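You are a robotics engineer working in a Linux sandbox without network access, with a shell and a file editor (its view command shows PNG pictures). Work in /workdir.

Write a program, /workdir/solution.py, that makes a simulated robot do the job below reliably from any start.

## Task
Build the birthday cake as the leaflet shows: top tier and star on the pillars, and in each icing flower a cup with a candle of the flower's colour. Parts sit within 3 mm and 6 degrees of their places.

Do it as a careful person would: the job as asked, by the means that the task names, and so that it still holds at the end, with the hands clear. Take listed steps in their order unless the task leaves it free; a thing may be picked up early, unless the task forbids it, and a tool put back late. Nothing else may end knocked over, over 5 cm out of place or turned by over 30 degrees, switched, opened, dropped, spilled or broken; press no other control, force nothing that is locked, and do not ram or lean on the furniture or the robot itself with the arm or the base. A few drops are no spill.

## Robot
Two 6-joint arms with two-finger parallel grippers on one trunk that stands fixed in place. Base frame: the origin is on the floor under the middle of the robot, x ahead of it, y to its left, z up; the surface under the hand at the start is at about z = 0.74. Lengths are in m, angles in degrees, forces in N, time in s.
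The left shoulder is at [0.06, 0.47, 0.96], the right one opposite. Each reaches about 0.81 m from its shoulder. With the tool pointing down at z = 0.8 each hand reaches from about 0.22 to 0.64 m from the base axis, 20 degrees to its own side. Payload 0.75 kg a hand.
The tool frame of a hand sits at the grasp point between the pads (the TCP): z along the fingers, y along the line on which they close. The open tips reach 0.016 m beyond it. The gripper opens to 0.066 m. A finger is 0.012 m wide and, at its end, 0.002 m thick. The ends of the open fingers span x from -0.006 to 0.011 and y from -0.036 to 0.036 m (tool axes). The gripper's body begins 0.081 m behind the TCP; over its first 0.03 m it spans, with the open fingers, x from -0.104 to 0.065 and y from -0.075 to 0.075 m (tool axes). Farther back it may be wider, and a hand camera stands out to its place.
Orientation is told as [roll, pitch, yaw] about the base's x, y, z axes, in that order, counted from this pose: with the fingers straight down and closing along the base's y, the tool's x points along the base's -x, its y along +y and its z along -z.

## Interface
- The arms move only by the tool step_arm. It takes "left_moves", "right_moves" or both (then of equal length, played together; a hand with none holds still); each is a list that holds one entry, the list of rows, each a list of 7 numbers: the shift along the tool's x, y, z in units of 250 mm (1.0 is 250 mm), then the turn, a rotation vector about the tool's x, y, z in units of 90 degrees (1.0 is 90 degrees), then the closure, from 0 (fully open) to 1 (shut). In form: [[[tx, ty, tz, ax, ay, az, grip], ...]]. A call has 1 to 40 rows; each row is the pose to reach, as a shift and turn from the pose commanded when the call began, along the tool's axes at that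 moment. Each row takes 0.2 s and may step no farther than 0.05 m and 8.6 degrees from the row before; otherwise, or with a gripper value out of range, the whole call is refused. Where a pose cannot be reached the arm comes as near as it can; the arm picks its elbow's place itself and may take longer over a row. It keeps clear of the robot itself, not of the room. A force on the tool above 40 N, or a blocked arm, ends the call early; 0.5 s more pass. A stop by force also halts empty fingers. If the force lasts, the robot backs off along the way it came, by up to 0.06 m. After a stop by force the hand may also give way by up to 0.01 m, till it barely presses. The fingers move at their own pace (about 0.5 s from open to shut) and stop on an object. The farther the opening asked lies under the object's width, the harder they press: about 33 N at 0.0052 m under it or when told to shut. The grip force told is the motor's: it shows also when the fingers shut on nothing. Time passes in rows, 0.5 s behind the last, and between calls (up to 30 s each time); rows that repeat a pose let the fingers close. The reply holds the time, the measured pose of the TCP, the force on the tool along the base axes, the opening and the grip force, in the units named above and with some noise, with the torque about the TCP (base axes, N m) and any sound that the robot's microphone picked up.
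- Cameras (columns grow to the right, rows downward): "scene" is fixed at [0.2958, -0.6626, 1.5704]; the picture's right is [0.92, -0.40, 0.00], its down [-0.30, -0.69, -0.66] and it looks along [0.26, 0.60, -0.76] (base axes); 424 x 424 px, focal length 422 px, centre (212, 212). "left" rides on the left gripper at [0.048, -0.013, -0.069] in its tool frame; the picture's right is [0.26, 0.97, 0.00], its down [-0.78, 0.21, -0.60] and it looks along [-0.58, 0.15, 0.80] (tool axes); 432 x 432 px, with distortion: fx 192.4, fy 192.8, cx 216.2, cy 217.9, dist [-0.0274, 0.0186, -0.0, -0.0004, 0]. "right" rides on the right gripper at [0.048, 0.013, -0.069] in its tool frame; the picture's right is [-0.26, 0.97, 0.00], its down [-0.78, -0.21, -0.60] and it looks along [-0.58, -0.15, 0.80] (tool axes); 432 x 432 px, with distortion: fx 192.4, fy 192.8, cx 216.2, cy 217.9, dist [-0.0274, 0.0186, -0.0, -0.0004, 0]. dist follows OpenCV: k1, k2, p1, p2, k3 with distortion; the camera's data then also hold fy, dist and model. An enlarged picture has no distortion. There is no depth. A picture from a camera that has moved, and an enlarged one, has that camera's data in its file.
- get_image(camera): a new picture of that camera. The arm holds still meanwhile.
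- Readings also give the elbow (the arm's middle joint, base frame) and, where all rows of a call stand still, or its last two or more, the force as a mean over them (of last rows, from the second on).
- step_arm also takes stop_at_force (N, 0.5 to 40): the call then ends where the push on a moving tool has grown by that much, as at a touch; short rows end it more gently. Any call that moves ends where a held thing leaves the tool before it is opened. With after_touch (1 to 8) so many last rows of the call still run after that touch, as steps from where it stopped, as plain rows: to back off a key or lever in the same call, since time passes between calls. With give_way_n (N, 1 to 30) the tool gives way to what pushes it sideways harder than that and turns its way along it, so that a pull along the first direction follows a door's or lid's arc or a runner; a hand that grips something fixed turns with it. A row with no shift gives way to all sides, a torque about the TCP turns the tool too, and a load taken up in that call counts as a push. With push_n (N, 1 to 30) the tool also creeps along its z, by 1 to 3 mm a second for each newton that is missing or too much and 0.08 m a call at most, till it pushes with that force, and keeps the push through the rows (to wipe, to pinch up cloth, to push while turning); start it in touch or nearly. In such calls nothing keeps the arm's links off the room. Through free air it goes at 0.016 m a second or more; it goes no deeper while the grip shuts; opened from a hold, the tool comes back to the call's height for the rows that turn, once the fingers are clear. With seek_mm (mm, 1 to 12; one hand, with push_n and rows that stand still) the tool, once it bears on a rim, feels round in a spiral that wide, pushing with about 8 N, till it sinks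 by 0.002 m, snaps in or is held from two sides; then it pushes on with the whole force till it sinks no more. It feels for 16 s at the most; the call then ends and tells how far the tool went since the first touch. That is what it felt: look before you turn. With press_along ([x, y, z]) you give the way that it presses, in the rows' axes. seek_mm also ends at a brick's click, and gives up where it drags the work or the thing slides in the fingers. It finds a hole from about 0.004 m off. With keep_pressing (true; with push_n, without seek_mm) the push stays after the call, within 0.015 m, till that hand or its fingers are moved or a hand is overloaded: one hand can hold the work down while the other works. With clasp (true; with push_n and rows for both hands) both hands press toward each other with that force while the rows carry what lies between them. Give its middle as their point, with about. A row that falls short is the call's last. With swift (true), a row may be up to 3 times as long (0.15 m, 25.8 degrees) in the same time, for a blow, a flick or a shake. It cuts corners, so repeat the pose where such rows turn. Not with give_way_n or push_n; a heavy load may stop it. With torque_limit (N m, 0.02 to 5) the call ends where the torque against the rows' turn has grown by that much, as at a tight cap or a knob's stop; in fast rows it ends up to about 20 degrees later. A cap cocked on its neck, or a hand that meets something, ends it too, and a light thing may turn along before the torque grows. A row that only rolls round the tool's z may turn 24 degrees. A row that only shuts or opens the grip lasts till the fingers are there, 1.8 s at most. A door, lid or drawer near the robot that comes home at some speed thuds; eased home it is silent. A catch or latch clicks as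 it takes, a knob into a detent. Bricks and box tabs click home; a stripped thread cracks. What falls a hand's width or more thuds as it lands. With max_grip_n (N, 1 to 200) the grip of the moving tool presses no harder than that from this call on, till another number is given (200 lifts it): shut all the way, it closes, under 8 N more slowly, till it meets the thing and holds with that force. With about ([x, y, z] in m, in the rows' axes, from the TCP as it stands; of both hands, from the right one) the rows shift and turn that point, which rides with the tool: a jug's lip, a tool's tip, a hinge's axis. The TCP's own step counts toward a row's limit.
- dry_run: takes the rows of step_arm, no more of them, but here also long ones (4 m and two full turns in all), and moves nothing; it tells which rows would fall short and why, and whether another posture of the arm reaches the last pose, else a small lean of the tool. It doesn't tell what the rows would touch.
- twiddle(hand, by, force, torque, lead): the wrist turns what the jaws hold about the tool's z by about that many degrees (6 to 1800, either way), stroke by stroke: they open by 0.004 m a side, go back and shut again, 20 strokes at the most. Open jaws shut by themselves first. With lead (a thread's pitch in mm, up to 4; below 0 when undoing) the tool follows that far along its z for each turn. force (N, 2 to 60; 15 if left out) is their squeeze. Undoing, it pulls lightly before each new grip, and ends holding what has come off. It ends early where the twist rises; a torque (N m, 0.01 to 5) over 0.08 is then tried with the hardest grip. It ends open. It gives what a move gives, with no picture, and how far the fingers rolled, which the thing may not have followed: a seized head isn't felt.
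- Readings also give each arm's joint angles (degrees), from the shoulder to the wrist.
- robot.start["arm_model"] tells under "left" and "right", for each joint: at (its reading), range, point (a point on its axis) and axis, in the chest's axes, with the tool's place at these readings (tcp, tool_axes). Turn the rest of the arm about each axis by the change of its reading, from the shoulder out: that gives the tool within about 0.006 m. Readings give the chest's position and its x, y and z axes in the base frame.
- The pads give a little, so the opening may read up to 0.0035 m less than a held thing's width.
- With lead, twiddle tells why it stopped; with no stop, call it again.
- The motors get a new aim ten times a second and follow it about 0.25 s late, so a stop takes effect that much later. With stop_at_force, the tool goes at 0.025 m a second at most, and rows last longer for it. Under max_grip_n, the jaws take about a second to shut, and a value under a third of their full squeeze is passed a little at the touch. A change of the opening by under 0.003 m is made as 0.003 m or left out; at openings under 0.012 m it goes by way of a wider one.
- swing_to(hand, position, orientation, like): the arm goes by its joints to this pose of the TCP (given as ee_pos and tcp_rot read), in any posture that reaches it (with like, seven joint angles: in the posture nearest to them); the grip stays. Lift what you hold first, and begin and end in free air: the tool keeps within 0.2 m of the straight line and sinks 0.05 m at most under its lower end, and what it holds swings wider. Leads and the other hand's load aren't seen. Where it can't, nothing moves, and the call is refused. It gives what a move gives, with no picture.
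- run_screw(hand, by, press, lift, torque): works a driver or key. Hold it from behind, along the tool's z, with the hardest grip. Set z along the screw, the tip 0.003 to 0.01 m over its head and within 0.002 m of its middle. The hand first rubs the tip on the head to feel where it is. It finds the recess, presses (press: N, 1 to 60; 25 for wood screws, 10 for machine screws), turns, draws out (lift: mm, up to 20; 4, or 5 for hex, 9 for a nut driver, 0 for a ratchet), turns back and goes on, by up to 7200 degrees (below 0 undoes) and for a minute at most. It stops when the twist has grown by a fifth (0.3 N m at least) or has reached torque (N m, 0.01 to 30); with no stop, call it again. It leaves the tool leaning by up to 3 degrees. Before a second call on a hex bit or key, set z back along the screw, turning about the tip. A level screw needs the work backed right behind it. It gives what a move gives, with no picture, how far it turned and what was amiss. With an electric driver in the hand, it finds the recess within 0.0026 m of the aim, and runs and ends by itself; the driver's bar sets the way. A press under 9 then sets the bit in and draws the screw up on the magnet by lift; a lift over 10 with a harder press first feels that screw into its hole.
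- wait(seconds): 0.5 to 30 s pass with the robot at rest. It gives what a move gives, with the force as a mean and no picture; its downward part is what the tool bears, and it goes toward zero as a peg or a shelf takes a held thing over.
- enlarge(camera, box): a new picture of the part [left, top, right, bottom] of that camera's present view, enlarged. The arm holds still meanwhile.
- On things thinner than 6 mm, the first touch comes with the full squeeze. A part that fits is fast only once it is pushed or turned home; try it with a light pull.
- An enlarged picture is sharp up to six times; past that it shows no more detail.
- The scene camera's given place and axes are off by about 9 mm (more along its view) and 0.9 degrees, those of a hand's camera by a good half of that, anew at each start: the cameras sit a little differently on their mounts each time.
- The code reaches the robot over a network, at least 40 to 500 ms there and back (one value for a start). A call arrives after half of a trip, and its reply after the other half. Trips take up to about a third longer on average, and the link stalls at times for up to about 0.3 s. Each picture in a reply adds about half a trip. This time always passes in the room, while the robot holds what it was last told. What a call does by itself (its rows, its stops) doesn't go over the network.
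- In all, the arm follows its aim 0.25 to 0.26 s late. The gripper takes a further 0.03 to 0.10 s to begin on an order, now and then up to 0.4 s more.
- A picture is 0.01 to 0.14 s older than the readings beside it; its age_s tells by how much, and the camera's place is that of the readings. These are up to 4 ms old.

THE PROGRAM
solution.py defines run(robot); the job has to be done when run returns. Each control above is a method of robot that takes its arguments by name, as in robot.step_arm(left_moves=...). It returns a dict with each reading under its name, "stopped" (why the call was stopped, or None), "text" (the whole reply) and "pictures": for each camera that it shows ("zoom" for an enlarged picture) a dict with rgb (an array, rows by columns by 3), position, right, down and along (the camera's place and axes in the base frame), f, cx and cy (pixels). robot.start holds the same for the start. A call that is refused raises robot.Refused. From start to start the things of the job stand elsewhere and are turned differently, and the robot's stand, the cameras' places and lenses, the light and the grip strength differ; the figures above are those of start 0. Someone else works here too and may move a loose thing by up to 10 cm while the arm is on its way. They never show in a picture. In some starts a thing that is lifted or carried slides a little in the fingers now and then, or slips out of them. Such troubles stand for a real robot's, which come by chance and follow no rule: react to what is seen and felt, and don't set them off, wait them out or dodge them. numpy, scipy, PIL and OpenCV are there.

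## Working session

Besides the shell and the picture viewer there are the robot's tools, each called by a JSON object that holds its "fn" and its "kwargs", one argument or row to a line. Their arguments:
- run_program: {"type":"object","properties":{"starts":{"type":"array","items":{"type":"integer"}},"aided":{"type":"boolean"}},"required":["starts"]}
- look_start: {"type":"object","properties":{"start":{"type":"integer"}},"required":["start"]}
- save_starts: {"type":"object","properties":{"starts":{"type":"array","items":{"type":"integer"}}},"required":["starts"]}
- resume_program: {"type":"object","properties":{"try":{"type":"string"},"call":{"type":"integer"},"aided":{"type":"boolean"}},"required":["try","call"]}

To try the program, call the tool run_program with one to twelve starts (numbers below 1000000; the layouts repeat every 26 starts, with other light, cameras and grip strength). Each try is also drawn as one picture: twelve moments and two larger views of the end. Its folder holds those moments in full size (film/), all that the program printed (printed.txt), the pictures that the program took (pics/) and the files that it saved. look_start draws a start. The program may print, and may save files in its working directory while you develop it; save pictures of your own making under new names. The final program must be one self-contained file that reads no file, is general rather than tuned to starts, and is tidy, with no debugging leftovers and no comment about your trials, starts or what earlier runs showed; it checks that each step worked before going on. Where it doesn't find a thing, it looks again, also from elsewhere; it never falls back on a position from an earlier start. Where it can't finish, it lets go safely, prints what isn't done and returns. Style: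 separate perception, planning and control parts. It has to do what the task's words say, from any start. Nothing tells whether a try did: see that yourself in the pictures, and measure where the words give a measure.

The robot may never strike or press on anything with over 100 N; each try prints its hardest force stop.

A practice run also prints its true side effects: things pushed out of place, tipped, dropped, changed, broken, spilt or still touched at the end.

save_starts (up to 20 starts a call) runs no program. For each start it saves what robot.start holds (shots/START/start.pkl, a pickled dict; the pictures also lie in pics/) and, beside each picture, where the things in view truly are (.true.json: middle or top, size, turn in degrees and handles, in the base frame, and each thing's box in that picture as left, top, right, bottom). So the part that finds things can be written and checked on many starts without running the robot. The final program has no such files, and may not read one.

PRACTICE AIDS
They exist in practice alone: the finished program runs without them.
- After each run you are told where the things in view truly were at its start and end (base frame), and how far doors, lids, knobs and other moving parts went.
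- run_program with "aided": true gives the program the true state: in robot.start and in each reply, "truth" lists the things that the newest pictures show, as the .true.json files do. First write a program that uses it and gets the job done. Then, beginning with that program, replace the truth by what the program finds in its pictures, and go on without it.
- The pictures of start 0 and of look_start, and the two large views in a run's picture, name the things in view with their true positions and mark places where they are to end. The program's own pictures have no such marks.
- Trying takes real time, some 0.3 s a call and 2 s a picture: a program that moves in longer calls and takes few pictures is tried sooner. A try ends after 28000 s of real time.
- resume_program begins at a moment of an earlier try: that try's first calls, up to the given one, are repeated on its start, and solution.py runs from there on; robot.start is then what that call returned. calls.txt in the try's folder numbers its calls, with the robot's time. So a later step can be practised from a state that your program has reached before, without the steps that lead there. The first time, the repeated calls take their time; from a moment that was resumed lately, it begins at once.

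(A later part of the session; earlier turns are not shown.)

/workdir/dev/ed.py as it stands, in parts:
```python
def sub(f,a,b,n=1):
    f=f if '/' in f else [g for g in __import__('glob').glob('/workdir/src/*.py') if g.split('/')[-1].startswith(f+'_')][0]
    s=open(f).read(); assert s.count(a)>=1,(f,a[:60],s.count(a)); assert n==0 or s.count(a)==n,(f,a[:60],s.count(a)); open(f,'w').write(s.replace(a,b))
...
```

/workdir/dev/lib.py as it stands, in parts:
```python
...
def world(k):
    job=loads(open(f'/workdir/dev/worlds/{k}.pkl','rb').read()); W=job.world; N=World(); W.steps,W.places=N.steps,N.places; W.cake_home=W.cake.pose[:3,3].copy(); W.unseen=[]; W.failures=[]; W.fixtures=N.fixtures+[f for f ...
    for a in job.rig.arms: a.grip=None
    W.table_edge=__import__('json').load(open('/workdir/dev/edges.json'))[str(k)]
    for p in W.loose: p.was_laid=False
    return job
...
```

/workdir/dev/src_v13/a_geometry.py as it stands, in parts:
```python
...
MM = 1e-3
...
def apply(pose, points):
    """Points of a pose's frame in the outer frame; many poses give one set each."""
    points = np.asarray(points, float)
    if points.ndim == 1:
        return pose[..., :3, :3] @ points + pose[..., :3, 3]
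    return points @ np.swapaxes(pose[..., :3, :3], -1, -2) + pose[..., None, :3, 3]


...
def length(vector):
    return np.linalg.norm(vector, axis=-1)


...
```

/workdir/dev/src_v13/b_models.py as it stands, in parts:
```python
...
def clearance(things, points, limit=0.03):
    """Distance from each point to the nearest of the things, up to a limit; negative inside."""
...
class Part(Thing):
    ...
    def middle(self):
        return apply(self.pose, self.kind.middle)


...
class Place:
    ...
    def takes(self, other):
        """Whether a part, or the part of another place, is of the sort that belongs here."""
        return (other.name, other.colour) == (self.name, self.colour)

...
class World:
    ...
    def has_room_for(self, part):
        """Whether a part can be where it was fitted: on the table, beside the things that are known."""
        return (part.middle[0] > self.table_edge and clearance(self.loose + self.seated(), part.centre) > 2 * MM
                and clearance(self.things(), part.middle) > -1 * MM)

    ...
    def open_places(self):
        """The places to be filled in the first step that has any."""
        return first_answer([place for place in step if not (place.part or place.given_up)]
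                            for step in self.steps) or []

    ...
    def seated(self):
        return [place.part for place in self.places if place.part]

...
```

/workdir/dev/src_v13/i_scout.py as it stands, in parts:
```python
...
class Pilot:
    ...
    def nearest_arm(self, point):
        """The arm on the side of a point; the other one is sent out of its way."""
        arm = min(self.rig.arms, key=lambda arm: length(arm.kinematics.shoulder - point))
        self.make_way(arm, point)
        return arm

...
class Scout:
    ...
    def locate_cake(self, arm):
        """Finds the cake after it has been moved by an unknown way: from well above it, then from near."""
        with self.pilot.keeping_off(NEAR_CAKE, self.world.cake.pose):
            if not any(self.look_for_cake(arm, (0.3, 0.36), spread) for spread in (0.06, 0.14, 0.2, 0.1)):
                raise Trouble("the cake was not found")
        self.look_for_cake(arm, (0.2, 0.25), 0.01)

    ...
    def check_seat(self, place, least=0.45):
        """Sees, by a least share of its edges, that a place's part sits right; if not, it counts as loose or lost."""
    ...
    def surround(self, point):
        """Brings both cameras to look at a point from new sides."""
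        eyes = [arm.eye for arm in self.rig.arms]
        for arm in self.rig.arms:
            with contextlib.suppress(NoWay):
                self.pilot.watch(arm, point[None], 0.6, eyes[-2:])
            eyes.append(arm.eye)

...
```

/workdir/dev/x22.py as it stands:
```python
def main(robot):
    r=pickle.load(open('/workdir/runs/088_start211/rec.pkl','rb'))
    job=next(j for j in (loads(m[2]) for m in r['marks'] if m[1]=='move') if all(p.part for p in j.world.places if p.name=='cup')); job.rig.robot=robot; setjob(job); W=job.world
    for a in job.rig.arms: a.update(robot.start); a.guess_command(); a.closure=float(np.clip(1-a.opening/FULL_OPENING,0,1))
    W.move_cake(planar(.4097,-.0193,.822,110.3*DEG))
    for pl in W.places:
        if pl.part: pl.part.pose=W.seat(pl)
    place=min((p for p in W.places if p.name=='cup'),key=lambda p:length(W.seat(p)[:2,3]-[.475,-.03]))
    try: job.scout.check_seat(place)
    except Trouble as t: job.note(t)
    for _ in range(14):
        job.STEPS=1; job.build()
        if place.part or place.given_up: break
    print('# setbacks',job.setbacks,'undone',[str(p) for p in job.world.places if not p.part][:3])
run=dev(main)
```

```bash
cd /workdir; ls runs/090_start211; cat runs/090_start211/full.txt | cut -c1-260 | head -120
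```

```text
calls.txt
film
film.png
full.txt
pics
printed.txt
rec.pkl
solution.py
2 measure [0.31/232] 0.3 1.0 -2.5 / 3.4 -3.7 -0.1; [0.81/117] -0.1 0.1 -0.3 / -0.0 0.0 0.0;
4 measure [0.28/233] -0.2 1.5 -1.9 / 4.5 -1.8 -0.4; [0.81/114] 0.0 -0.1 -0.1 / -0.0 0.0 -0.0;
6 measure [0.32/235] 0.6 2.0 -2.2 / 7.3 -4.7 -0.0; [0.81/114] -0.0 0.0 -0.1 / -0.0 0.0 0.0;
6 askew [0.96/238] -2.2 2.0 0.8 / -2.5 17.6 0.5;
Setback: the cup does not sit right.
6 SETBACK the cup does not sit right
@6 6 TRANSFER left cup 472.5 -28.4 822.6; cup 474.6 -30.3 821.5; 1.71 0
13 confirm [0.89/50] 0.1 -0.1 0.5 / -0.0 0.0 0.4;
d: -0.8 -0.5 9.2; 0 d: -1.3 0.2 4.4; 0 d: -1.3 0.9 -0.3; 0 19 gripped cup -0.6 1.3 -0.6 / 0.4 0.5 -0.2; 0.0146
u: -0.2 0.4 -0.0; 3.11 u: -0.1 0.6 -0.0; 5.72 u: -0.1 2.6 0.7; 8.24 Setback: a cup sticks in its hole.
28 SETBACK a cup sticks in its hole
@28 28 TRANSFER left cup 472.6 -26.4 823.3; cup 474.6 -30.3 821.5; 1.69 0
32 confirm [0.91/85] -0.3 -0.1 0.3 / 0.1 -0.2 0.0;
d: -1.3 1.2 3.5; 0 d: -1.1 1.9 0.1; 0 37 gripped cup 0.5 1.5 -0.7 / 0.7 0.5 -0.7; 0.0143
   ! 38 step_arm stopped in row 5 (left hand): the held thing left the tool; the commanded pose is now the measured one ["left joints allow a turn about the tool's z of: [330.0, -20.0]", 'stopped in row 5 (left hand): the held thing left the tool; the commande
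Setback: a cup slipped out of the fingers.
38 SETBACK a cup slipped out of the fingers
c: -28.0; c: -20.6; c: -8.0; c: 0.9; 49 measure [0.23/229] 0.9 -1.6 0.1 / -2.1 -8.8 0.1; [0.23/97] 0.2 0.2 -0.2 / 0.0 0.0 -0.7;
Setback: the cake is no longer where it was.
49 SETBACK the cake is no longer where it was
# setbacks 4 undone ['plate', 'tier', 'star']
```

```bash
cd /workdir; cat src/i_scout.py
```

```text
# ======================================================================================
# The job: getting about, and looking for things
# ======================================================================================

class CakeMoved(Trouble):
    """The cake is not where it was."""


class Pilot:
    """Leads the arms through the free room."""

    def __init__(self, rig, world):
        self.rig, self.world = rig, world
        self.site = None    # the tool pose of the latest fine work
        self.zones = []     # room that the hands keep out of for the time being

    def obstacles(self, arm):
        return self.world.around() + self.world.backdrop + self.zones + arm_things(self.rig.other(arm))

    def go(self, arm, goal):
        """Goes to a posture; the other arm makes way if it has to, unless it is showing a part."""
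        other = self.rig.other(arm)
        if np.abs(goal - arm.q).max() < 1 * DEG:
            return
        if other.load and goal is not arm.home:
            return self.travel(arm, goal)
        with contextlib.suppress(NoWay):
            if room(arm, goal, arm_things(other)) > 0.01:
                return self.travel(arm, goal)
        self.travel(other, other.home)
        self.travel(arm, goal)

    def travel(self, arm, goal):
        if travel_time(goal, arm.q) > 0.05:
            self.get_clear(arm)
        self.rig.travel(arm, route(arm, goal, self.obstacles(arm)))

    def get_clear(self, arm):
        """Draws a hand slowly out of a tight spot."""
        obstacles = self.obstacles(arm)
        for q in way_out(arm, arm.q, obstacles)[1:] if room(arm, arm.q, obstacles) < 3 * MM else ():
            LOG('   clear', room(arm, arm.q, obstacles) / MM)
            self.rig.travel(arm, [q], 0.012)
            if room(arm, arm.q, obstacles) > 6 * MM:
                break

    def go_home(self, arm):
        self.go(arm, arm.home)

    def has_room_to_open(self, arm, opening):
        return opening < arm.opening + 2 * MM or room(arm, arm.q, self.obstacles(arm), opening) > 4 * MM

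    def open(self, arm, opening):
        """Opens an empty hand; at home, if there is no room for that here."""
        if not self.has_room_to_open(arm, opening):
            self.go_home(arm)
        self.rig.open(arm, opening)

    @contextlib.contextmanager
    def keeping_off(self, shape, pose=np.eye(4)):
        """Keeps the hands out of some room in which there may be things unseen."""
        self.zones.append(Thing("zone", shape, pose))
        try:
            for arm in self.rig.arms:
                if room(arm, arm.q, self.zones) < 0:
                    self.go_home(arm)
            yield
        finally:
            self.zones.pop()

    def hover(self, arm, tool, height):
        """Goes to a height over a tool pose, ready for fine work."""
        self.site = tool
        arm.guess_command()
        self.go(arm, arm.postures(shift(height * Z) @ tool))
        self.rig.resume(arm)

    def go_to_look(self, arm, postures):
        """Goes to one of the first few postures that can be reached."""
        for q in itertools.islice(postures, 0, 16, 4):
            with contextlib.suppress(NoWay):
                self.go(arm, q)
                if arm.closure == 1 and not arm.load and self.has_room_to_open(arm, FULL_OPENING):
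                    self.rig.open(arm, FULL_OPENING)
                return
        raise NoWay(f"the {arm.hand} camera cannot be brought to look there")

    def face(self, arm, target, distances):
        """Brings the camera to look steeply down at a point."""
        q, eyes = viewpoints(arm, target, distances)
        cost = travel_time(q, arm.q) + 2 * np.maximum(0, 0.8 - unit(eyes - target)[:, 2])
        self.go_to_look(arm, (q[index] for index in first_with_room(arm, q, cost, self.obstacles(arm))))

    def watch(self, arm, points, steepness, other_eyes=(), distances=(0.15, 0.19, 0.24), reserved=()):
        """Brings the camera to where points show well, and not as they do from other eyes.

        The arm stays out of the reserved room, which is given as things.
        """
        obstacles = [*self.obstacles(arm), *reserved]
        scenery = self.world.things() + arm_things(self.rig.other(arm))[:3]
        self.go_to_look(arm, good_viewpoints(arm, points, distances, steepness, obstacles, scenery, other_eyes))

    def nearest_arm(self, point):
        """The arm on the side of a point; the other one is sent out of its way."""
        arm = min(self.rig.arms, key=lambda arm: length(arm.kinematics.shoulder - point))
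        self.make_way(arm, point)
        return arm

    def make_way(self, arm, point):
        if length(self.rig.other(arm).tool[:3, 3] - point) < 0.35:
            self.go_home(self.rig.other(arm))


SURVEY_DISTANCES = [(0.26, 0.33), (0.21, 0.26), (0.3, 0.38), (0.18, 0.22), (0.24, 0.3), (0.2, 0.34)]


class Scout:
    """Finds the things on the table, and finds them again."""

    def __init__(self, pilot):
        self.pilot, self.rig, self.world = pilot, pilot.rig, pilot.world

    def calibrate(self):
        """Finds the cake, and learns the errors of both arms by looking at it from all sides."""
        pilot, cake, (left, right) = self.pilot, self.world.cake, self.rig.arms
        calibration = Calibration(self.rig.arms)
        for arm in self.rig.arms:
            self.rig.open(arm, FULL_OPENING)
            pilot.go_home(arm)
        for arm, wanted in ((right, 9), (left, 9), (right, 1)):
            got = 0
            for _ in range(3):
                self.search_cake(arm, calibration)
                for q in varied_viewpoints(arm, cake.pose[:3, 3], pilot.obstacles(arm), wanted - got):
                    pilot.go(arm, q)
                    view = self.rig.picture(arm, cake.pose[:3, 3], 0.11)
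                    got += self.take_sighting(arm, calibration, view, cake.pose[:3, 3], 0.06)
                if got >= 0.8 * wanted:
                    break
            else:
                raise Trouble(f"the {arm.hand} arm could not be calibrated")
            LOG('calibrated', arm.hand, got, len(calibration.cakes), np.log(arm.balance) * 100)
            pilot.go_home(arm)
        self.world.cake_home = cake.pose[:3, 3].copy()

    def search_cake(self, arm, calibration):
        world = self.world
        spots = [] if world.cake.pose is None else [world.cake.pose[:2, 3]]
        for x, y in spots + [(0.42, -0.1), (0.54, -0.08), (0.45, 0.08), (0.45, -0.28), (0.32, 0.0), (0.62, 0.1)]:
            target = np.array([x, y, CAKE_TOP])
            self.pilot.face(arm, target, (0.3, 0.36))
            if self.take_sighting(arm, calibration, self.rig.picture(arm), target, 0.25):
                world.backdrop = [Thing("backdrop", BACKDROP, shift(X * world.cake.pose[0, 3]))]
                return
        raise Trouble("the cake was not found")

    def take_sighting(self, arm, calibration, view, around, spread):
        cake = self.world.cake
        match, rough = cake_by_colour([view], around, spread)
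        guess = sight_cake(view, facing_like(rough, cake.pose)) if match > 0.35 else None
        if guess:
            earlier = sum(sighting[0] is arm for sighting in calibration.sightings)
            allowed = max(0.012, 0.05 - 0.01 * earlier)
            moved = cake.pose is None or length(guess.thing.pose[:3, 3] - cake.pose[:3, 3]) > allowed
            calibration.add(arm, view, guess, moved)
            cake.pose = calibration.solve()
        return guess is not None

    def overview(self, middle, spread, distances, count):
        """Views from above of a square of the table."""
        at_cake = length((middle - self.world.cake.pose[:3, 3])[:2]) < 0.12
        middle, views = np.r_[middle[:2], CAKE_TOP if at_cake else BOARD_TOP], []
        arm = self.pilot.nearest_arm(middle)
        self.pilot.open(arm, FULL_OPENING)
        for q in covering_viewpoints(arm, middle, spread, distances, self.pilot.obstacles(arm), count):
            with contextlib.suppress(NoWay):
                self.pilot.go(arm, q)
                views.append(self.rig.picture(arm))
        LOG('overview', *views)
        return views

    def survey(self, distances, fallen):
        """Looks over the table on both sides of the cake, and examines what may be a missing part."""
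        world, views = self.world, []
        for side in (1, -1):
            views += self.overview(world.cake.pose[:3, 3] + 0.32 * side * Y, 0.24, distances, 5)
        if len(views) < 4:
            raise NoWay("the cameras cannot be brought over the table")
        for seen in find_fixtures(views, world.cake):
            if not world.known_as(seen) and len(world.named(seen.name)) < FIXTURE_COUNTS[seen.name]:
                world.fixtures.append(seen)
        world.table_edge = world.table_edge or find_table_edge(views, world.named("board", "cake"))
        LOG('fixtures', *[f.name for f in world.fixtures[1:]], world.table_edge)
        if world.named("leaflet"):
            world.backdrop = []
        for step in sorted(world.steps, key=lambda step: -step[0].kind.shape.radius):
            if world.missing(step[0]) > 0:
                self.gather(step[0], views, (world.table_edge - 0.02, -0.75), (0.9, 0.75), fallen)

    def follow_board(self, point):
        """Finds a board again that may have been dragged, if there is one at a point."""
        for board in self.world.named("board"):
            if clearance([board], point, 0.08) < 0.06:
                views = self.overview(board.centre, 0.17, (0.26, 0.33), 4)
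                for seen in find_fixtures(views, self.world.cake, 0.5):
                    LOG('board', seen.name, difference(facing_like(seen.pose, board.pose), board.pose))
                    moved = clearance([board], apply(seen.pose, seen.shape.corners)).max() > 4 * MM
                    if moved and self.world.known_as(seen) is board:
                        self.world.move_board(board, seen.pose)

    def gather(self, place, views, low, high, fallen=False):
        """Examines what looks like a missing part for a place, till none is missing."""
        misses = 0
        for point in candidates(views, self.world, place.name, place.colour, low, high, fallen):
            if self.world.missing(place) <= 0 or misses == 4:
                break
            if clearance(self.world.loose, point) > 2 * MM:
                part = self.examine(place.name, point)
                LOG('examined', place, point / MM, part and part.colour, part is not None)
                if part:
                    self.world.loose.append(part)
                misses += part is None

    def examine(self, name, point, spread=0.012):
        """The part that close views from several sides show at a point, or None."""
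        kind, world, views = KINDS[name], self.world, []
        arm = self.pilot.nearest_arm(point)
        for steepness in (0.8, 0.7, 0.55, 0.7):
            try:
                self.pilot.watch(arm, point[None] + 5 * MM * Z, steepness, [view.eye for view in views[-2:]])
            except NoWay:
                return None
            views.append(self.rig.picture(arm, point, kind.shape.radius + spread))
            if len(views) > 1:
                guess = fit_part(name, resting_poses(world, kind, point), views[-3:], world.things(), spread)
                part = guess.thing
                LOG('  fit', guess)
                if guess.score > 0.68 and guess.seen > 70 and length((part.middle - point)[:2]) < 1.5 * spread:
                    LOG('examine', *views, extra=[part])
                    part.colour = colour_of(part, views) if name == "candle" else None
                    return part if world.has_room_for(part) else None
                if guess.score < 0.4 and guess.seen > 70:
                    break
                point = part.middle
        LOG('examine', *views, extra=[part])
        return None

    def locate_cake(self, arm):
        """Finds the cake after it has been moved by an unknown way: from well above it, then from near."""
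        with self.pilot.keeping_off(NEAR_CAKE, self.world.cake.pose):
            if not any(self.look_for_cake(arm, (0.3, 0.36), spread) for spread in (0.06, 0.14, 0.2, 0.1)):
                raise Trouble("the cake was not found")
        self.look_for_cake(arm, (0.2, 0.25), 0.01)

    def look_for_cake(self, arm, distances, spread):
        """Looks from a new side at where the cake should be, and sets its pose; returns whether it showed."""
        expected = self.world.cake.pose
        self.pilot.watch(arm, apply(expected, FLOWERS), 0.85, [arm.eye] * (spread > 0.06), distances)
        view = self.rig.picture(arm, expected[:3, 3], 0.09 + spread)
        guess = fit_cake(self.world, view, spread)
        LOG('cake', guess, difference(guess.thing.pose, expected), view)
        if found := guess.score > 0.68 and guess.seen > 60:
            self.world.move_cake(guess.thing.pose)
        return found

    def confirm(self, arm, part):
        """Checks that a loose part is still about where it was seen; corrects its pose, and returns the change."""
        view = self.rig.picture(arm, part.centre, part.shape.radius + 8 * MM)
        guess = fit_again(part, [view], self.world.around([part]))
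        LOG('confirm', guess, difference(guess.thing.pose, part.pose), view)
        if guess.seen > 20 and guess.score < 0.55:
            raise Lost(part, "is no longer where it was")
        before, part.pose = part.pose, guess.thing.pose
        if not part.kind.symmetry:
            part.pose = part.pose @ turn(Z, -yaw_of(inverse(before) @ part.pose))
        return difference(part.pose @ shift(part.kind.middle), before @ shift(part.kind.middle))

    def both_views(self, part, place):
        """What the two cameras show of a part and the place for it."""
        middle = (part.centre + self.world.seat(place)[:3, 3]) / 2
        return [self.rig.picture(arm, middle, max(0.055, part.shape.radius + 0.015)) for arm in self.rig.arms]

    def measure(self, guess, place, views):
        """Refines a guess of a part together with what bears it in its place."""
        cake = self.world.cake
        bases = [Guess(cake, (1, 1, 0.3), (0.05, 0.05, 0.5), pivot=cake.pose[:3, 3])]
        if place.support:
            bases.append(Guess(place.support.part, (1, 1, 0.5), 0.5))
        before, fitted = cake.pose, {each.thing for each in [guess] + bases}
        refine([guess] + bases, views, self.world.things() + [arm.load for arm in self.rig.arms if arm.load])
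        for part in set(self.world.seated()) - fitted:
            part.pose = cake.pose @ inverse(before) @ part.pose
        LOG('measure', *[x for g in [guess] + bases for x in (g, g.departure())], *views[-2:])
        if sum(base.seen for base in bases) > 40 and all(base.score < 0.35 for base in bases):
            raise CakeMoved("the cake is no longer where it was")

    def post_watcher(self, arm, place, other_eyes=()):
        """Brings the other camera to see a held part over its place, across the plane in which it can swing."""
        part, seat = arm.load, self.world.seat(place)
        shown = apply(seat, part.kind.watched)
        in_plane = shown.mean(0) + np.cross(arm.tool[:3, 1], Z)
        lowered = letting_go(arm, shift((seat - part.pose)[2, 3] * Z) @ arm.tool)
        self.pilot.watch(self.rig.other(arm), shown, 0.5, [arm.eye, in_plane, *other_eyes],
                         (0.17, 0.21, 0.26, 0.32), lowered)

    def measure_held(self, arm, place, thorough=False):
        """Measures a held part and its place; if thorough, from a further side where two views leave doubt."""
        part, views = arm.load, []
        for _ in range(1 + thorough):
            if views:
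                self.post_watcher(arm, place, [self.rig.other(arm).eye])
            views += self.both_views(part, place)
            part.pose = fit_held(part, arm.tool, views, self.world.things()).thing.pose
            guess = Guess(part, (2, 0.7, 2), (1.5, 4, 1.5), arm.tool[:3, :3], apply(arm.tool, PADS))
            self.measure(guess, place, views)
            LOG('slid', difference(part.pose, arm.tool @ arm.hold), 'doubt', float(guess.doubt(part.kind.tip) / MM))
            if guess.score > 0.5 and guess.doubt(part.kind.tip) < 0.33 * MM:
                break
        if guess.score < 0.4:
            raise Trouble(f"the {part.name} does not show well in the fingers")
        arm.hold = inverse(arm.tool) @ part.pose

    def measure_offered(self, giver, taker):
        """Measures a part in one hand; returns the shift to where the other arm has it."""
        part = giver.load
        views = [self.rig.picture(arm, part.centre, part.shape.radius + 0.015) for arm in (giver, taker)]
        guess, mismatch = fit_offered(part, giver.tool, *views)
        LOG('offered', guess, difference(guess.thing.pose, part.pose), mismatch / MM, *views, extra=[guess.thing])
        if guess.score < 0.6:
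            raise Trouble(f"the {part.name} does not show well in the fingers")
        part.pose, giver.hold = guess.thing.pose, inverse(giver.tool) @ guess.thing.pose
        return mismatch

    def check_seat(self, place, least=0.45):
        """Sees, by a least share of its edges, that a place's part sits right; if not, it counts as loose or lost."""
        part, expected = place.part, place.part.pose
        for look in range(3):
            part.pose = expected
            if look:
                self.surround(part.middle)
            guess, views = Guess(part, 2, 3), self.both_views(part, place)
            self.measure(guess, place, views)
            if guess.score > least and self.world.is_seat(place, part.pose):
                return
        if guess.score < 0.7:
            askew = fit_askew(part, expected, views, self.world.around([part]))
            LOG('askew', askew, difference(askew.thing.pose, expected))
            guess = askew if askew.score > 0.72 else guess
        self.reject(place, guess)

    def reject(self, place, guess):
        """Counts a place's part as loose, or as lost if the last fit does not show it."""
        part = place.part
        self.world.vacate(place)
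        if guess.score < 0.6:
            raise Lost(part, "is not seen in its place")
        part.pose = guess.thing.pose
        self.world.loose.append(part)
        raise Trouble(f"the {place} does not sit right")

    def surround(self, point):
        """Brings both cameras to look at a point from new sides."""
        eyes = [arm.eye for arm in self.rig.arms]
        for arm in self.rig.arms:
            with contextlib.suppress(NoWay):
                self.pilot.watch(arm, point[None], 0.6, eyes[-2:])
            eyes.append(arm.eye)

    def look_over(self, places, middle, radius):
        """Views places from four sides; returns those whose parts seem amiss, each with its fit."""
        views = []
        for _ in range(2):
            self.surround(middle)
            views += [self.rig.picture(arm, middle, radius) for arm in self.rig.arms]
        fits = list(zip(places, fit_seated(self.world, places, views)))
        LOG('inspected', *views, *[x for fit in fits for x in fit])
        return [(place, fit) for place, fit in fits if fit.seen > 40
                and (fit.score < 0.6 or not self.world.is_seat(place, fit.thing.pose, 4 * MM))]

    def inspect(self):
        """Looks over the upper parts of the finished cake, and more closely at those that seem amiss."""
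        upper = [place for place in self.world.places if place.part and place.name not in ("pillar", "cup")]
        for suspect, _ in self.look_over(upper, self.world.cake.pose[:3, 3] + 0.05 * Z, 0.1):
            for place, fit in self.look_over([suspect], suspect.part.middle, 0.06):
                if fit.score > 0.7:
                    self.reject(place, fit)
                self.check_seat(place)

    def finds_seated(self, part):
        """Whether a part that was lost over an empty place of its own has come to sit in it."""
        for place in self.world.open_places():
            seat = self.world.seat(place)
            if place.takes(part) and length((part.middle - seat[:3, 3])[:2]) < 0.02:
                self.surround(apply(seat, part.kind.middle))
                part.pose, place.part = seat, part
                with contextlib.suppress(Lost):
                    self.check_seat(place, 0.7)
                break
        return part in self.world.seated()

    def search(self, part):
        """Looks for a part that was lost: where it was last, round about, and all over the table."""
        world, point = self.world, part.middle
        place = next(place for place in world.places if place.takes(part))
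        if self.finds_seated(part):
            return
        self.follow_board(point)
        if point[2] < BOARD_TOP + 0.04 and (found := self.examine(part.name, point)):
            world.loose.append(found)
        for spread, distances in ((0.13, (0.18, 0.22)), (0.25, (0.24, 0.3))):
            if world.missing(place) > 0:
                views = self.overview(point, spread, distances, 4)
                self.gather(place, views, point[:2] - 1.3 * spread, point[:2] + 1.3 * spread, True)
```

```bash
cd /workdir; cat src/j_handling.py src/k_job.py
```

```text
# ======================================================================================
# The job: handling the parts and the cake
# ======================================================================================

class Handler:
    """Takes the parts, puts them in or lays them down, and pushes the cake."""

    def __init__(self, scout):
        self.scout, self.pilot, self.rig, self.world = scout, scout.pilot, scout.rig, scout.world

    def take(self, transfer):
        """Takes a loose part, and lifts it."""
        rig, arm, part, grip = self.rig, transfer.arm, transfer.part, transfer.grip
        self.pilot.make_way(arm, part.centre)
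        self.pilot.open(arm, grip.opening)
        self.pilot.hover(arm, on_its_rest(part) @ transfer.grasp, part.kind.rise)
        change = self.scout.confirm(arm, part)
        if length(change[:3]) > 5 * MM or length(change[3:]) > 6 * DEG:
            raise Trouble(f"a {part.name} has shifted")
        if not self.seize(transfer, part.pose, -Z, 7 * MM):
            self.let_go(arm, grip.opening, part.kind.rise)
            raise Lost(part, "could not be taken")
        self.world.loose.remove(part)
        if not rig.draw_out(arm, part.kind.rise):
            part.snags += 1
            self.world.loose.append(part)
            self.let_go(arm, grip.opening, part.kind.rise)
            raise Trouble(f"a {part.name} sticks in its hole")

    def seize(self, transfer, pose, ahead, leeway):
        """Brings the open fingers round a part at a pose and shuts them; returns whether they hold it.

        They may be held up short of it by a leeway.
        """
        arm, part, goal = transfer.arm, transfer.part, pose @ transfer.grasp
        left = self.rig.approach(arm, PADS, goal, ahead)
        if left > leeway:
            LOG('blocked', part.name, difference(arm.tool, goal))
            return False
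        if left > 2 * MM:
            LOG('eased', float(left / MM))
            self.rig.ease(arm, shift(-(left + 0.5 * MM) * ahead) @ goal)
        self.rig.shut(arm, part.kind.squeeze)
        LOG('gripped', part.name, difference(arm.tool, goal), arm.opening)
        if transfer.grip.is_met_at(arm.opening):
            within_pads = difference(inverse(arm.tool) @ goal, np.eye(4)) * [1, 0, 1, 0, 1, 0]
            arm.load, arm.grip, arm.hold = part, transfer.grip, twist(within_pads) @ inverse(transfer.grasp)
        return arm.load is part

    def hand_over(self, giving):
        """Passes the held part to the other hand, in the air."""
        rig, giver, part = self.rig, giving.arm, giving.part
        taking, pose = self.meet(giving)
        taker = taking.arm
        rig.open(taker, taking.grip.opening)
        taken = self.seize(taking, pose, (pose @ taking.grasp)[:3, 2], 4 * MM)
        leaving = giver if taken else taker
        rig.open(leaving, (giving if taken else taking).grip.opening)
        rig.line(leaving, leaving.tool @ STAND_OFF)
        self.pilot.go_home(leaving)
        if not taken:
            raise Trouble(f"the {part.name} could not be handed over")

    def meet(self, giving):
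        """Brings the empty hand before the part in the other one; returns how and where it is to take it."""
        giver, part, taking, taker = giving.arm, giving.part, giving.sequel, giving.sequel.arm
        self.pilot.go_home(taker)
        self.rig.open(taker, taking.grip.opening)
        self.pilot.hover(giver, giving.goal @ inverse(giver.hold), 0.0)
        for _ in range(3):
            self.pilot.hover(taker, part.pose @ taking.grasp @ STAND_OFF, 0.0)
            mismatch = self.scout.measure_offered(giver, taker)
            taking = easiest(self.rig.arms, self.world, lambda planner: planner.receiving(giving))
            change = difference(part.pose @ taking.grasp @ STAND_OFF, taker.tool)
            LOG('meet', change, float(taking.cost))
            if length(change[:3]) < 12 * MM and length(change[3:]) < 12 * DEG:
                return taking, shift(mismatch) @ part.pose
        raise Trouble(f"the hands could not be brought together at the {part.name}")

    def let_go(self, arm, opening, rise):
        """Opens the fingers, and draws them up past the part by steps that keep them off it."""
        start = arm.tool
        self.rig.open(arm, opening)
        for share in (0.15, 0.4, 0.7, 1.0):
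            self.rig.line(arm, shift(share * rise * Z) @ start)

    def lay(self, transfer):
        """Lays the held part down, and sees where it has come to rest."""
        arm, part = transfer.arm, transfer.part
        tool = shift(1 * MM * Z) @ transfer.goal @ inverse(arm.hold)
        self.pilot.make_way(arm, tool[:3, 3])
        self.pilot.hover(arm, tool, part.kind.rise)
        self.rig.approach(arm, PADS, tool)
        LOG('laid', difference(arm.tool, tool))
        part.pose = shift((transfer.goal - part.pose)[2, 3] * Z) @ part.pose
        part.was_laid, arm.load = True, None
        self.world.loose.append(part)
        self.let_go(arm, arm.grip.opening, part.kind.rise)
        self.scout.confirm(arm, part)

    def put(self, transfer):
        """Puts the held part in its place, and sees that it sits."""
        arm, part, place = transfer.arm, transfer.part, transfer.place
        turned = self.align(transfer)
        if not self.insert(arm, place, turned):
            self.rig.line(arm, shift(part.kind.rise * Z) @ self.world.seat(place) @ turned @ inverse(arm.hold))
            raise Trouble(f"the {place} did not go in")
        part.pose, place.part = self.world.seat(place) @ turned, part
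        self.let_go(arm, arm.grip.opening, part.kind.rise)
        self.scout.check_seat(place)
        self.world.balks = 0

    def align(self, transfer):
        """Brings the held part over its place, seen by both cameras; returns its turn in the place."""
        arm, part, place, rise = transfer.arm, transfer.part, transfer.place, transfer.part.kind.rise
        watcher, cake = self.rig.other(arm), self.world.cake
        for _ in range(3):
            turned = turn(Z, yaw_of(transfer.goal) - yaw_of(cake.pose))
            self.pilot.hover(arm, transfer.goal @ inverse(arm.hold), rise)
            self.scout.post_watcher(arm, place)
            self.scout.measure_held(arm, place)
            planned = self.world.seat(place) @ turned
            transfer = easiest(self.rig.arms, self.world, lambda planner: planner.onward(arm, [place], planned))
            change = difference(shift(rise * Z) @ transfer.goal, part.pose)
            clear = room(watcher, watcher.q, letting_go(arm, transfer.goal @ inverse(arm.hold))) > 0
            if clear and length(change[:3]) < 10 * MM and length(change[3:]) < 8 * DEG:
                return turn(Z, yaw_of(transfer.goal) - yaw_of(cake.pose))
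        raise Trouble(f"the {part.name} could not be brought over its place")

    def insert(self, arm, place, turned):
        """Feeds the held part down into its place; returns whether it went in."""
        rig, part, depth = self.rig, arm.load, place.kind.depth

        def over_seat(height):
            return shift(height * Z) @ self.world.seat(place) @ turned

        for gap in (0.013, 0.009):
            rig.line(arm, over_seat(depth + gap) @ inverse(arm.hold))
        self.scout.measure_held(arm, place, thorough=True)
        LOG('aligned', difference(part.pose, over_seat(depth + gap)))
        if lean_of(part.pose) > 4 * DEG:
            return False
        tip, point = part.kind.tip, apply(arm.hold, part.kind.tip)
        if not rig.aim_at(arm, point, apply(over_seat(depth), tip)):
            return False
        left = rig.feed(arm, point, apply(over_seat(-1 * MM), tip), 0.004) - 1 * MM
        LOG('in', left / MM, difference(part.pose, over_seat(0)))
        return left < 0.45 * depth

    def push(self, push):
        """Slides the cake by its foil."""
        rig, arm, ahead, cake = self.rig, push.arm, unit(push.way), self.world.cake
        back, gone = shift(-PUSH_GAP * ahead), 0.0
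        self.world.balks += 1
        self.pilot.go_home(rig.other(arm))
        rig.shut(arm)
        self.pilot.hover(arm, back @ push.tool, PUSH_RISE)
        if arm.shortfall is None:
            arm.shortfall = rig.feel_table(arm, FINGERTIP, back @ push.tool)
            rig.line(arm, shift(PUSH_RISE * Z) @ back @ push.tool)
        touch = shift(-arm.shortfall * Z) @ push.tool
        if rig.approach(arm, FINGERTIP, back @ touch) < 3 * MM:
            gone = rig.shove(arm, FINGERTIP, touch, push.way)
            self.world.move_cake(shift(ahead * max(0.0, gone - 2 * MM)) @ cake.pose)
            rig.ease(arm, back @ shift(gone * ahead + 2 * MM * Z) @ touch)
        rig.lift(arm, PUSH_RISE)
        if gone < min(0.015, length(push.way) / 2):
            raise Trouble("the cake could not be pushed")
        self.world.balks = 0


class Job:
    """Builds the cake move by move, and gets over setbacks."""

    STEPS, SETBACKS = 160, 45

    def __init__(self, robot):
        self.rig, self.world = Rig(robot), World()
        self.pilot = Pilot(self.rig, self.world)
        self.scout = Scout(self.pilot)
        self.handler = Handler(self.scout)
        self.setbacks, self.surveys, self.impasses = 0, 0, 0
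        self.tries_with_load, self.passes = 0, 0    # since the held part was taken; passes from hand to hand
        self.cake_in_doubt, self.inspected = False, False
        self.pusher = None    # the arm that has pushed the cake since it was last seen

    def build(self):
        for _ in range(self.STEPS):
            self.pilot.site = None
            try:
                if self.setbacks > self.SETBACKS or not self.advance():
                    return
            except (Trouble, np.linalg.LinAlgError) as trouble:
                self.note(trouble)

    def note(self, trouble):
        print(f"Setback: {trouble}.")
        LOG('SETBACK', str(trouble))
        self.setbacks += 1
        self.cake_in_doubt |= isinstance(trouble, CakeMoved)
        if self.pilot.site is not None:
            self.world.failures.append(self.pilot.site)
        if isinstance(trouble, Lost):
            self.world.lose([trouble.part])

    def advance(self):
        """Does the next thing that is due; returns False if there is none."""
        world, places = self.world, self.world.open_places()
        holder = next((arm for arm in self.rig.arms if arm.load), None)
        if world.cake_home is None:
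            with self.pilot.keeping_off(LOW_THINGS):
                self.scout.calibrate()
        elif self.pusher:
            if not self.scout.look_for_cake(self.pusher, (0.2, 0.25), 0.03):
                self.scout.locate_cake(self.pusher)
            self.pusher = None
        elif self.cake_in_doubt:
            self.follow_cake(holder)
        elif holder:
            self.carry_out(self.way_on(holder, places))
        elif world.lost:
            with self.pilot.keeping_off(LOW_THINGS):
                self.scout.search(world.lost.pop())
        elif self.surveys < 3 and not world.is_complete():
            self.survey()
        elif places and not world.parts_for(places[0]):
            self.supply(places[0])
        elif places:
            self.carry_out(self.next_move(places))
        elif not self.inspected:
            self.scout.inspect()
            self.inspected = True
        elif not world.cake_is_home() and world.cake_slides():
            self.carry_out(self.plan(lambda planner: planner.push(world.cake_home, 0.09)))
        else:
            return False
        return True

    def survey(self):
        """Looks over the table for the parts that are not known, each time from elsewhere."""
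        self.surveys += 1
        with self.pilot.keeping_off(LOW_THINGS):
            self.scout.survey(SURVEY_DISTANCES[self.surveys - 1], fallen=self.surveys > 1)
        CHECKPOINT('surveyed')

    def supply(self, place):
        """Seeks a part for a place; in the end, gives the place up."""
        if self.surveys < len(SURVEY_DISTANCES) and self.world.missing(place) > 0:
            self.survey()
        else:
            self.world.give_up(place)

    def next_move(self, places):
        """The next move for the places. Where there is none, their parts are looked at anew before one is given up."""
        try:
            return self.plan(lambda planner: planner.next_move(places))
        except Trouble:
            self.impasses += 1
            self.world.failures = []
            if self.impasses % 3:
                self.world.lose(self.world.parts_for(places[0]))
            else:
                self.world.give_up(places[0])
            raise

    def plan(self, question):
        return easiest(self.rig.arms, self.world, question)

    def way_on(self, arm, places):
        """What to do with a part in a hand: put it in, pass it on, fetch the cake nearer, or lay it down."""
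        part = arm.load
        places = [place for place in places if place.takes(part)]
        questions = [lambda planner: (planner.onward(arm, places)
                                      or planner.patience >= self.passes and planner.handover(places, part)),
                     Planner.fetch_cake,
                     lambda planner: part.kind.rolls and planner.handover([], part)]
        self.tries_with_load += 1
        for question in questions if places and self.tries_with_load < (9 if part.kind.rolls else 5) else ():
            with contextlib.suppress(Trouble):
                return self.plan(question)
        return self.plan(lambda planner: planner.setting_down(arm))

    def carry_out(self, move):
        CHECKPOINT('move')
        if isinstance(move, Push):
            LOG('PUSH', move.arm.hand, move.way / MM)
            self.pusher, self.inspected = move.arm, False
            return self.handler.push(move)
        LOG('TRANSFER', move.arm.hand, move.part.name, move.part.centre / MM, move.place or ('HAND' if move.sequel else 'LAY'), move.goal[:3, 3] / MM, float(move.cost), (move.part.kind.grips + move.part.kind.other_grips).index(move.grip))
        if not move.arm.load:
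            self.tries_with_load, self.passes = 0 if move.sequel else 1, 0
            self.handler.take(move)
        if move.place:
            self.handler.put(move)
        elif move.sequel:
            self.handler.hand_over(move)
            self.passes += 1
        else:
            self.handler.lay(move)

    def follow_cake(self, holder):
        """Finds the cake again; a long way that someone else has moved it is not to be undone."""
        world, before = self.world, self.world.cake.pose[:3, 3].copy()
        self.scout.locate_cake(self.rig.other(holder) if holder else self.pilot.nearest_arm(before))
        self.cake_in_doubt = False
        if length(way := world.cake.pose[:3, 3] - before) > 0.04:
            world.cake_home = world.cake_home + way

    def finish(self):
        """Lays down what is still held, takes the hands clear, and tells what is not done."""
        for arm in self.rig.arms:
            with contextlib.suppress(Trouble):
                if arm.load:
                    self.handler.lay(self.plan(lambda planner: planner.setting_down(arm)))
            with contextlib.suppress(Trouble):
                self.pilot.go_home(arm)
        undone = [str(place) for place in self.world.places if not place.part]
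        undone += ["looking the cake over"] * (not self.inspected)
        undone += ["setting the cake back"] * (self.world.cake_home is not None and not self.world.cake_is_home())
        print(f"Not done: {', '.join(undone)}." if undone else "The cake is built.")


def run(robot):
    job = Job(robot)
    job.build()
    job.finish()
```

```bash
cd /workdir; cat > dev/e56.py <<'EOF'
from ed import *
sub('b','''        return (part.middle[0] > self.table_edge and clearance(self.loose + self.seated(), part.centre) > 2 * MM
''','''        return (part.middle[0] > self.table_edge - 4 * MM
                and clearance(self.loose + self.seated(), part.centre) > 2 * MM
''')
sub('i','''        for place in self.world.open_places():
            seat = self.world.seat(place)
            if place.takes(part) and length((part.middle - seat[:3, 3])[:2]) < 0.02:
                self.surround(apply(seat, part.kind.middle))
                part.pose, place.part = seat, part
                with contextlib.suppress(Lost):
                    self.check_seat(place, 0.7)
                break
        return part in self.world.seated()
''','''        world, point = self.world, part.middle
        for place in world.open_places():
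            if place.takes(part) and length((point - world.seat(place)[:3, 3])[:2]) < 0.02:
                self.locate_cake(self.pilot.nearest_arm(point))
                self.surround(apply(world.seat(place), part.kind.middle))
                part.pose, place.part = world.seat(place), part
                with contextlib.suppress(Lost):
                    self.check_seat(place, 0.7)
                break
        return part in world.seated()
''')
EOF
cd dev && python3 e56.py && cd .. && grep -n "def has_room_for" -A6 src/b_models.py && dev/build.sh x22.py; tail -5 runs/090_start211/printed.txt | cut -c1-300; grep -n "def way_out" -A26 src/f_planning.py
```

```text
439:    def has_room_for(self, part):
440-        """Whether a part can be where it was fitted: on the table, beside the things that are known."""
441-        return (part.middle[0] > self.table_edge - 4 * MM
442-                and clearance(self.loose + self.seated(), part.centre) > 2 * MM
443-                and clearance(self.things(), part.middle) > -1 * MM)
444-
445-    def ledges(self):
 a turn about the tool's z of: [330.0, -20.0]", 'stopped in row 5 (left hand): the held thing left the tool; the commanded pose is now the measured one']
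# setbacks 4 undone ['plate', 'tier', 'star']

calls 49 pics 10 sim 1076 real 52 in calls 41
69:def way_out(arm, q, obstacles):
70-    """Postures, a short step apart, in which the hand gets ever farther from what is near it.
71-
72-    The way out of a zone that is only kept clear does not lead up to anything solid.
73-    """
74-    zones = [thing for thing in obstacles if thing.name == "zone"]
75-    solids = [thing for thing in obstacles if thing not in zones]
76-    directions = unit(np.stack(combinations((0, -1, 1), (0, -1, 1), (0, 1)), -1)[1:])
77-    way = [q]
78-    for step in (0.008, 0.012, 0.016, 0.02, 0.03, 0.03, 0.03):
79-        onward = arm.kinematics.joints(shift(step * directions) @ arm.kinematics.tool(way[-1]))
80-        choices = np.vstack([way[-1], onward[np.isfinite(onward[:, 0])]])
81-        spare, outside = (room(arm, choices, things, limit=0.05) for things in (solids, zones))
82-        best = np.where(spare >= min(spare[0], 0.015), np.minimum(spare, outside), -np.inf).argmax()
83-        if best == 0:
84-            break
85-        way.append(choices[best])
86-    return way
87-
88-
89-def detours(arm, ends, obstacles):
90-    """Postures by which a way between two others may lead round obstacles."""
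91-    kinematics, ways = arm.kinematics, [way_out(arm, q, obstacles) for q in ends]
92-    postures = [arm.home] + ways[0][1:] + ways[1][1:]
93-    for q, (up, back) in itertools.product((ways[0][-1], ways[1][-1], np.mean(ends, axis=0)),
94-                                           ((0.04, 0), (0.08, 0.02), (0.14, 0.06), (0.1, 0.14))):
95-        retreat = up * Z - back * apply(turn(Z, q[0]), X)
```

View /workdir/runs/090_start211/film.png

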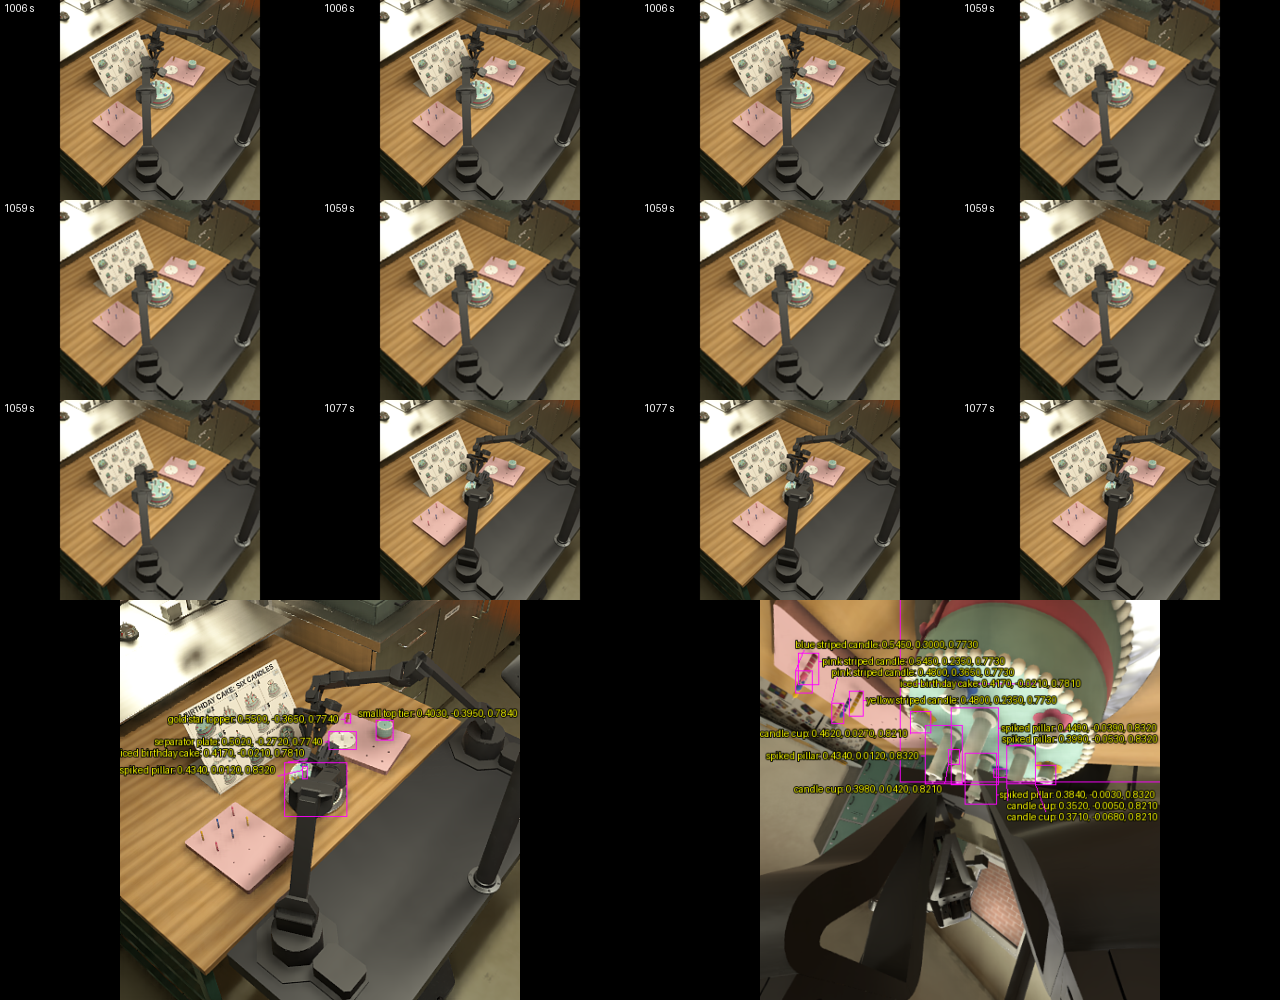

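{"fn": "resume_program", "kwargs": {
  "try": "087_start211",
  "call": 803
}}

```text
start 211: the program ran to its end; ended at 1217 s after 142 calls; force stops 0; side effects: none; picture: runs/091_start211/film.png
truly, at the start (base frame, m): iced birthday cake middle [0.432, -0.003, 0.781], turned 112.0 degrees; spiked pillar middle [0.324, -0.275, 0.789], turned -79.0 degrees; spiked pillar middle [0.383, -0.264, 0.789], turned -79.0 degrees; spiked pillar middle [0.334, -0.329, 0.789], turned -79.0 degrees; spiked pillar middle [0.393, -0.318, 0.789], turned -79.0 degrees; separator plate middle [0.502, -0.272, 0.774], turned -79.0 degrees; small top tier middle [0.403, -0.395, 0.784], turned -79.0 degrees; candle cup middle [0.285, 0.337, 0.747], turned -138.0 degrees; pink striped candle middle [0.48, 0.365, 0.773], turned -90.0 degrees; candle cup middle [0.345, 0.3, 0.759], turned -90.0 degrees; blue striped candle middle [0.545, 0.3, 0.773], turned -90.0 degrees; candle cup middle [0.655, 0.241, 0.747], turned 118.0 degrees; yellow striped candle middle [0.48, 0.235, 0.773], turned -90.0 degrees; candle cup middle [0.49, 0.165, 0.747], turned 116.0 degrees; pink striped candle middle [0.545, 0.235, 0.773], turned -90.0 degrees; candle cup middle [0.381, 0.469, 0.755], turned 31.0 degrees
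truly, at the end (base frame, m): iced birthday cake middle [0.408, -0.024, 0.781], turned 108.0 degrees; spiked pillar middle [0.375, -0.007, 0.832], turned 20.0 degrees; spiked pillar middle [0.425, 0.009, 0.832], turned 31.0 degrees; spiked pillar middle [0.391, -0.056, 0.832], turned -149.0 degrees; spiked pillar middle [0.441, -0.04, 0.832], turned -177.0 degrees; separator plate middle [0.502, -0.272, 0.774], turned -79.0 degrees; small top tier middle [0.403, -0.395, 0.784], turned -79.0 degrees; gold star topper middle [0.55, -0.365, 0.774], turned -79.0 degrees; candle cup middle [0.388, 0.039, 0.821], turned -29.0 degrees; candle cup middle [0.452, 0.025, 0.821], turned -159.0 degrees; candle cup middle [0.364, -0.072, 0.821], turned -129.0 degrees; candle cup middle [0.471, -0.035, 0.823], turned 46.0 degrees; candle cup middle [0.429, -0.087, 0.821], turned -92.0 degrees; birthday cake leaflet middle [0.74, -0.025, 0.873], turned -94.0 degrees; pink pillar board middle [0.44, -0.325, 0.75], turned -79.0 degrees; pink candle board middle [0.445, 0.3, 0.75], turned -90.0 degrees
# setbacks 7 undone ['cup', 'plate', 'tier']

calls 142 pics 20 sim 1217 real 154 in calls 122
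```

```bash
cd /workdir; cat runs/091_start211/full.txt | cut -c1-220 | head -80
```

```text
2 measure [0.28/233] 0.2 1.0 -2.3 / 3.2 -3.3 -0.3; [0.82/114] -0.1 0.1 -0.3 / -0.0 0.0 0.0;
4 measure [0.28/233] -0.1 1.6 -1.9 / 4.8 -2.1 -0.3; [0.81/114] 0.0 -0.1 -0.1 / -0.0 0.0 0.0;
6 measure [0.32/235] 0.7 2.2 -2.1 / 8.0 -4.9 -0.0; [0.81/113] -0.0 0.0 -0.1 / -0.0 0.0 0.0;
6 askew [0.96/238] -2.2 2.0 0.8 / -2.5 17.6 0.5;
Setback: the cup does not sit right.
6 SETBACK the cup does not sit right
@6 6 TRANSFER left cup 472.5 -28.4 822.6; cup 474.7 -30.3 821.5; 1.71 0
13 confirm [0.90/55] -0.1 -0.0 0.5 / -0.0 -0.0 0.4;
d: 0.8 -0.8 10.0; 0 d: 1.0 -0.7 7.9; 2.30 d: 0.7 -0.2 1.0; 0 d: 0.7 -0.6 -0.8; 0 20 gripped cup 0.1 -1.6 -1.6 / -0.7 -0.2 0.4; 0.0145
u: -0.3 1.1 0.1; 1.75 u: -0.3 1.0 -0.0; 5.37 u: -0.4 1.0 0.1; 9.23 Setback: a cup sticks in its hole.
29 SETBACK a cup sticks in its hole
@29 29 TRANSFER right cup 472.5 -27.2 823.0; cup 474.7 -30.3 821.5; 1.84 0
34 confirm [0.85/63] 0.7 -0.9 0.2 / 0.4 0.1 -0.6;
d: -0.5 -0.4 8.8; 0 d: -1.3 -1.2 3.0; 0 d: -0.3 -0.2 0.7; 0 d: -0.0 0.2 -0.0; 0 41 gripped cup 0.7 1.0 -0.5 / -0.4 0.8 -0.6; 0.0145
u: 0.1 -0.5 0.0; 2.30 u: -0.2 -1.0 0.1; 3.69 u: -0.3 -1.7 0.1; 7.15 u: -1.1 -1.4 1.5; 9.33 Setback: a cup sticks in its hole.
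51 SETBACK a cup sticks in its hole
@51 51 TRANSFER right cup 473.7 -30.3 822.8; cup 474.7 -30.3 821.5; 2.81 0
57 confirm [0.94/109] -0.3 -1.8 0.1 / 0.3 1.0 0.1;
d: 0.5 -0.1 9.9; 0 d: 0.1 -0.4 4.7; 0 d: -0.4 -0.6 1.5; 0 d: -0.6 -0.2 0.1; 0 64 gripped cup -3.1 0.6 -3.4 / -0.3 0.0 0.5; 0.0083
Setback: a cup could not be taken.
69 SETBACK a cup could not be taken
c: -3.2; c: 4.6; 74 cake [0.91/189] 10.2 0.8 0.1 / 0.0 -0.0 -0.8;
76 cake [0.86/168] 0.1 -0.6 0.3 / 0.0 -0.0 -0.0;
80 measure [0.92/276] -2.3 2.3 0.7 / -0.7 14.0 0.8; [0.86/135] -0.1 0.3 -0.1 / 0.0 0.0 0.0;
80 sits -2.1 2.0 0.9; 13.99 0
86 measure [0.32/217] 0.6 0.1 3.1 / 2.5 -1.4 0.1; [0.82/115] 0.0 -0.2 0.3 / -0.0 -0.0 0.0;
92 measure [0.81/223] -1.6 2.2 0.3 / -0.2 11.1 1.9; [0.92/127] -0.1 -0.1 -0.2 / 0.0 0.0 -0.0;
92 sits -1.4 2.1 0.3; 11.12 0
Setback: the cup does not sit right.
92 SETBACK the cup does not sit right
@92 92 PUSH left -8.7 -5.0 0.0;
d: 0.7 -0.4 8.2; 0 d: 2.4 -1.1 7.1; 2.69 d: 0.4 -0.6 2.5; 0.25 d: -0.8 -0.2 -2.4; 0 s: 0.3 -0.5 -1.5; 0.11 5.86 s: 0.9 -1.6 -0.8; 5.29 5.12 s: -0.9 1.5 -2.5; 12.82 0.04667 113 cake [0.88/175] -2.4 -0.3 -0.0 / 0.0 0.0 0.4
@113 113 TRANSFER right cup 483.1 -28.8 821.9; cup 473.0 -36.2 821.9; 2.08 0
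118 confirm [0.95/107] -9.2 -5.4 1.5 / 0.7 2.9 9.4;
Setback: a cup has shifted.
118 SETBACK a cup has shifted
@118 118 TRANSFER left cup 473.9 -34.2 823.4; cup 473.0 -36.2 821.9; 2.09 0
123 confirm [0.95/132] -1.9 -0.6 -0.8 / -0.4 5.9 0.4;
d: 0.5 -1.3 12.7; 0 d: 0.0 -0.5 6.1; 0 d: 0.4 -1.3 5.4; 2.08 d: -0.6 -0.0 1.1; 0 d: 0.2 0.1 0.7; 0.58 d: -0.1 0.1 -0.8; 0 132 gripped cup -0.8 -0.3 -0.5 / -1.0 -0.1 0.8; 0.0145
u: -1.2 2.1 0.5; 3.00 u: -1.2 1.3 0.6; 4.78 u: -1.1 0.5 0.2; 7.91 u: -0.5 0.1 0.6; 12.27 Setback: a cup sticks in its hole.
142 SETBACK a cup sticks in its hole
# setbacks 7 undone ['cup', 'plate', 'tier']
```

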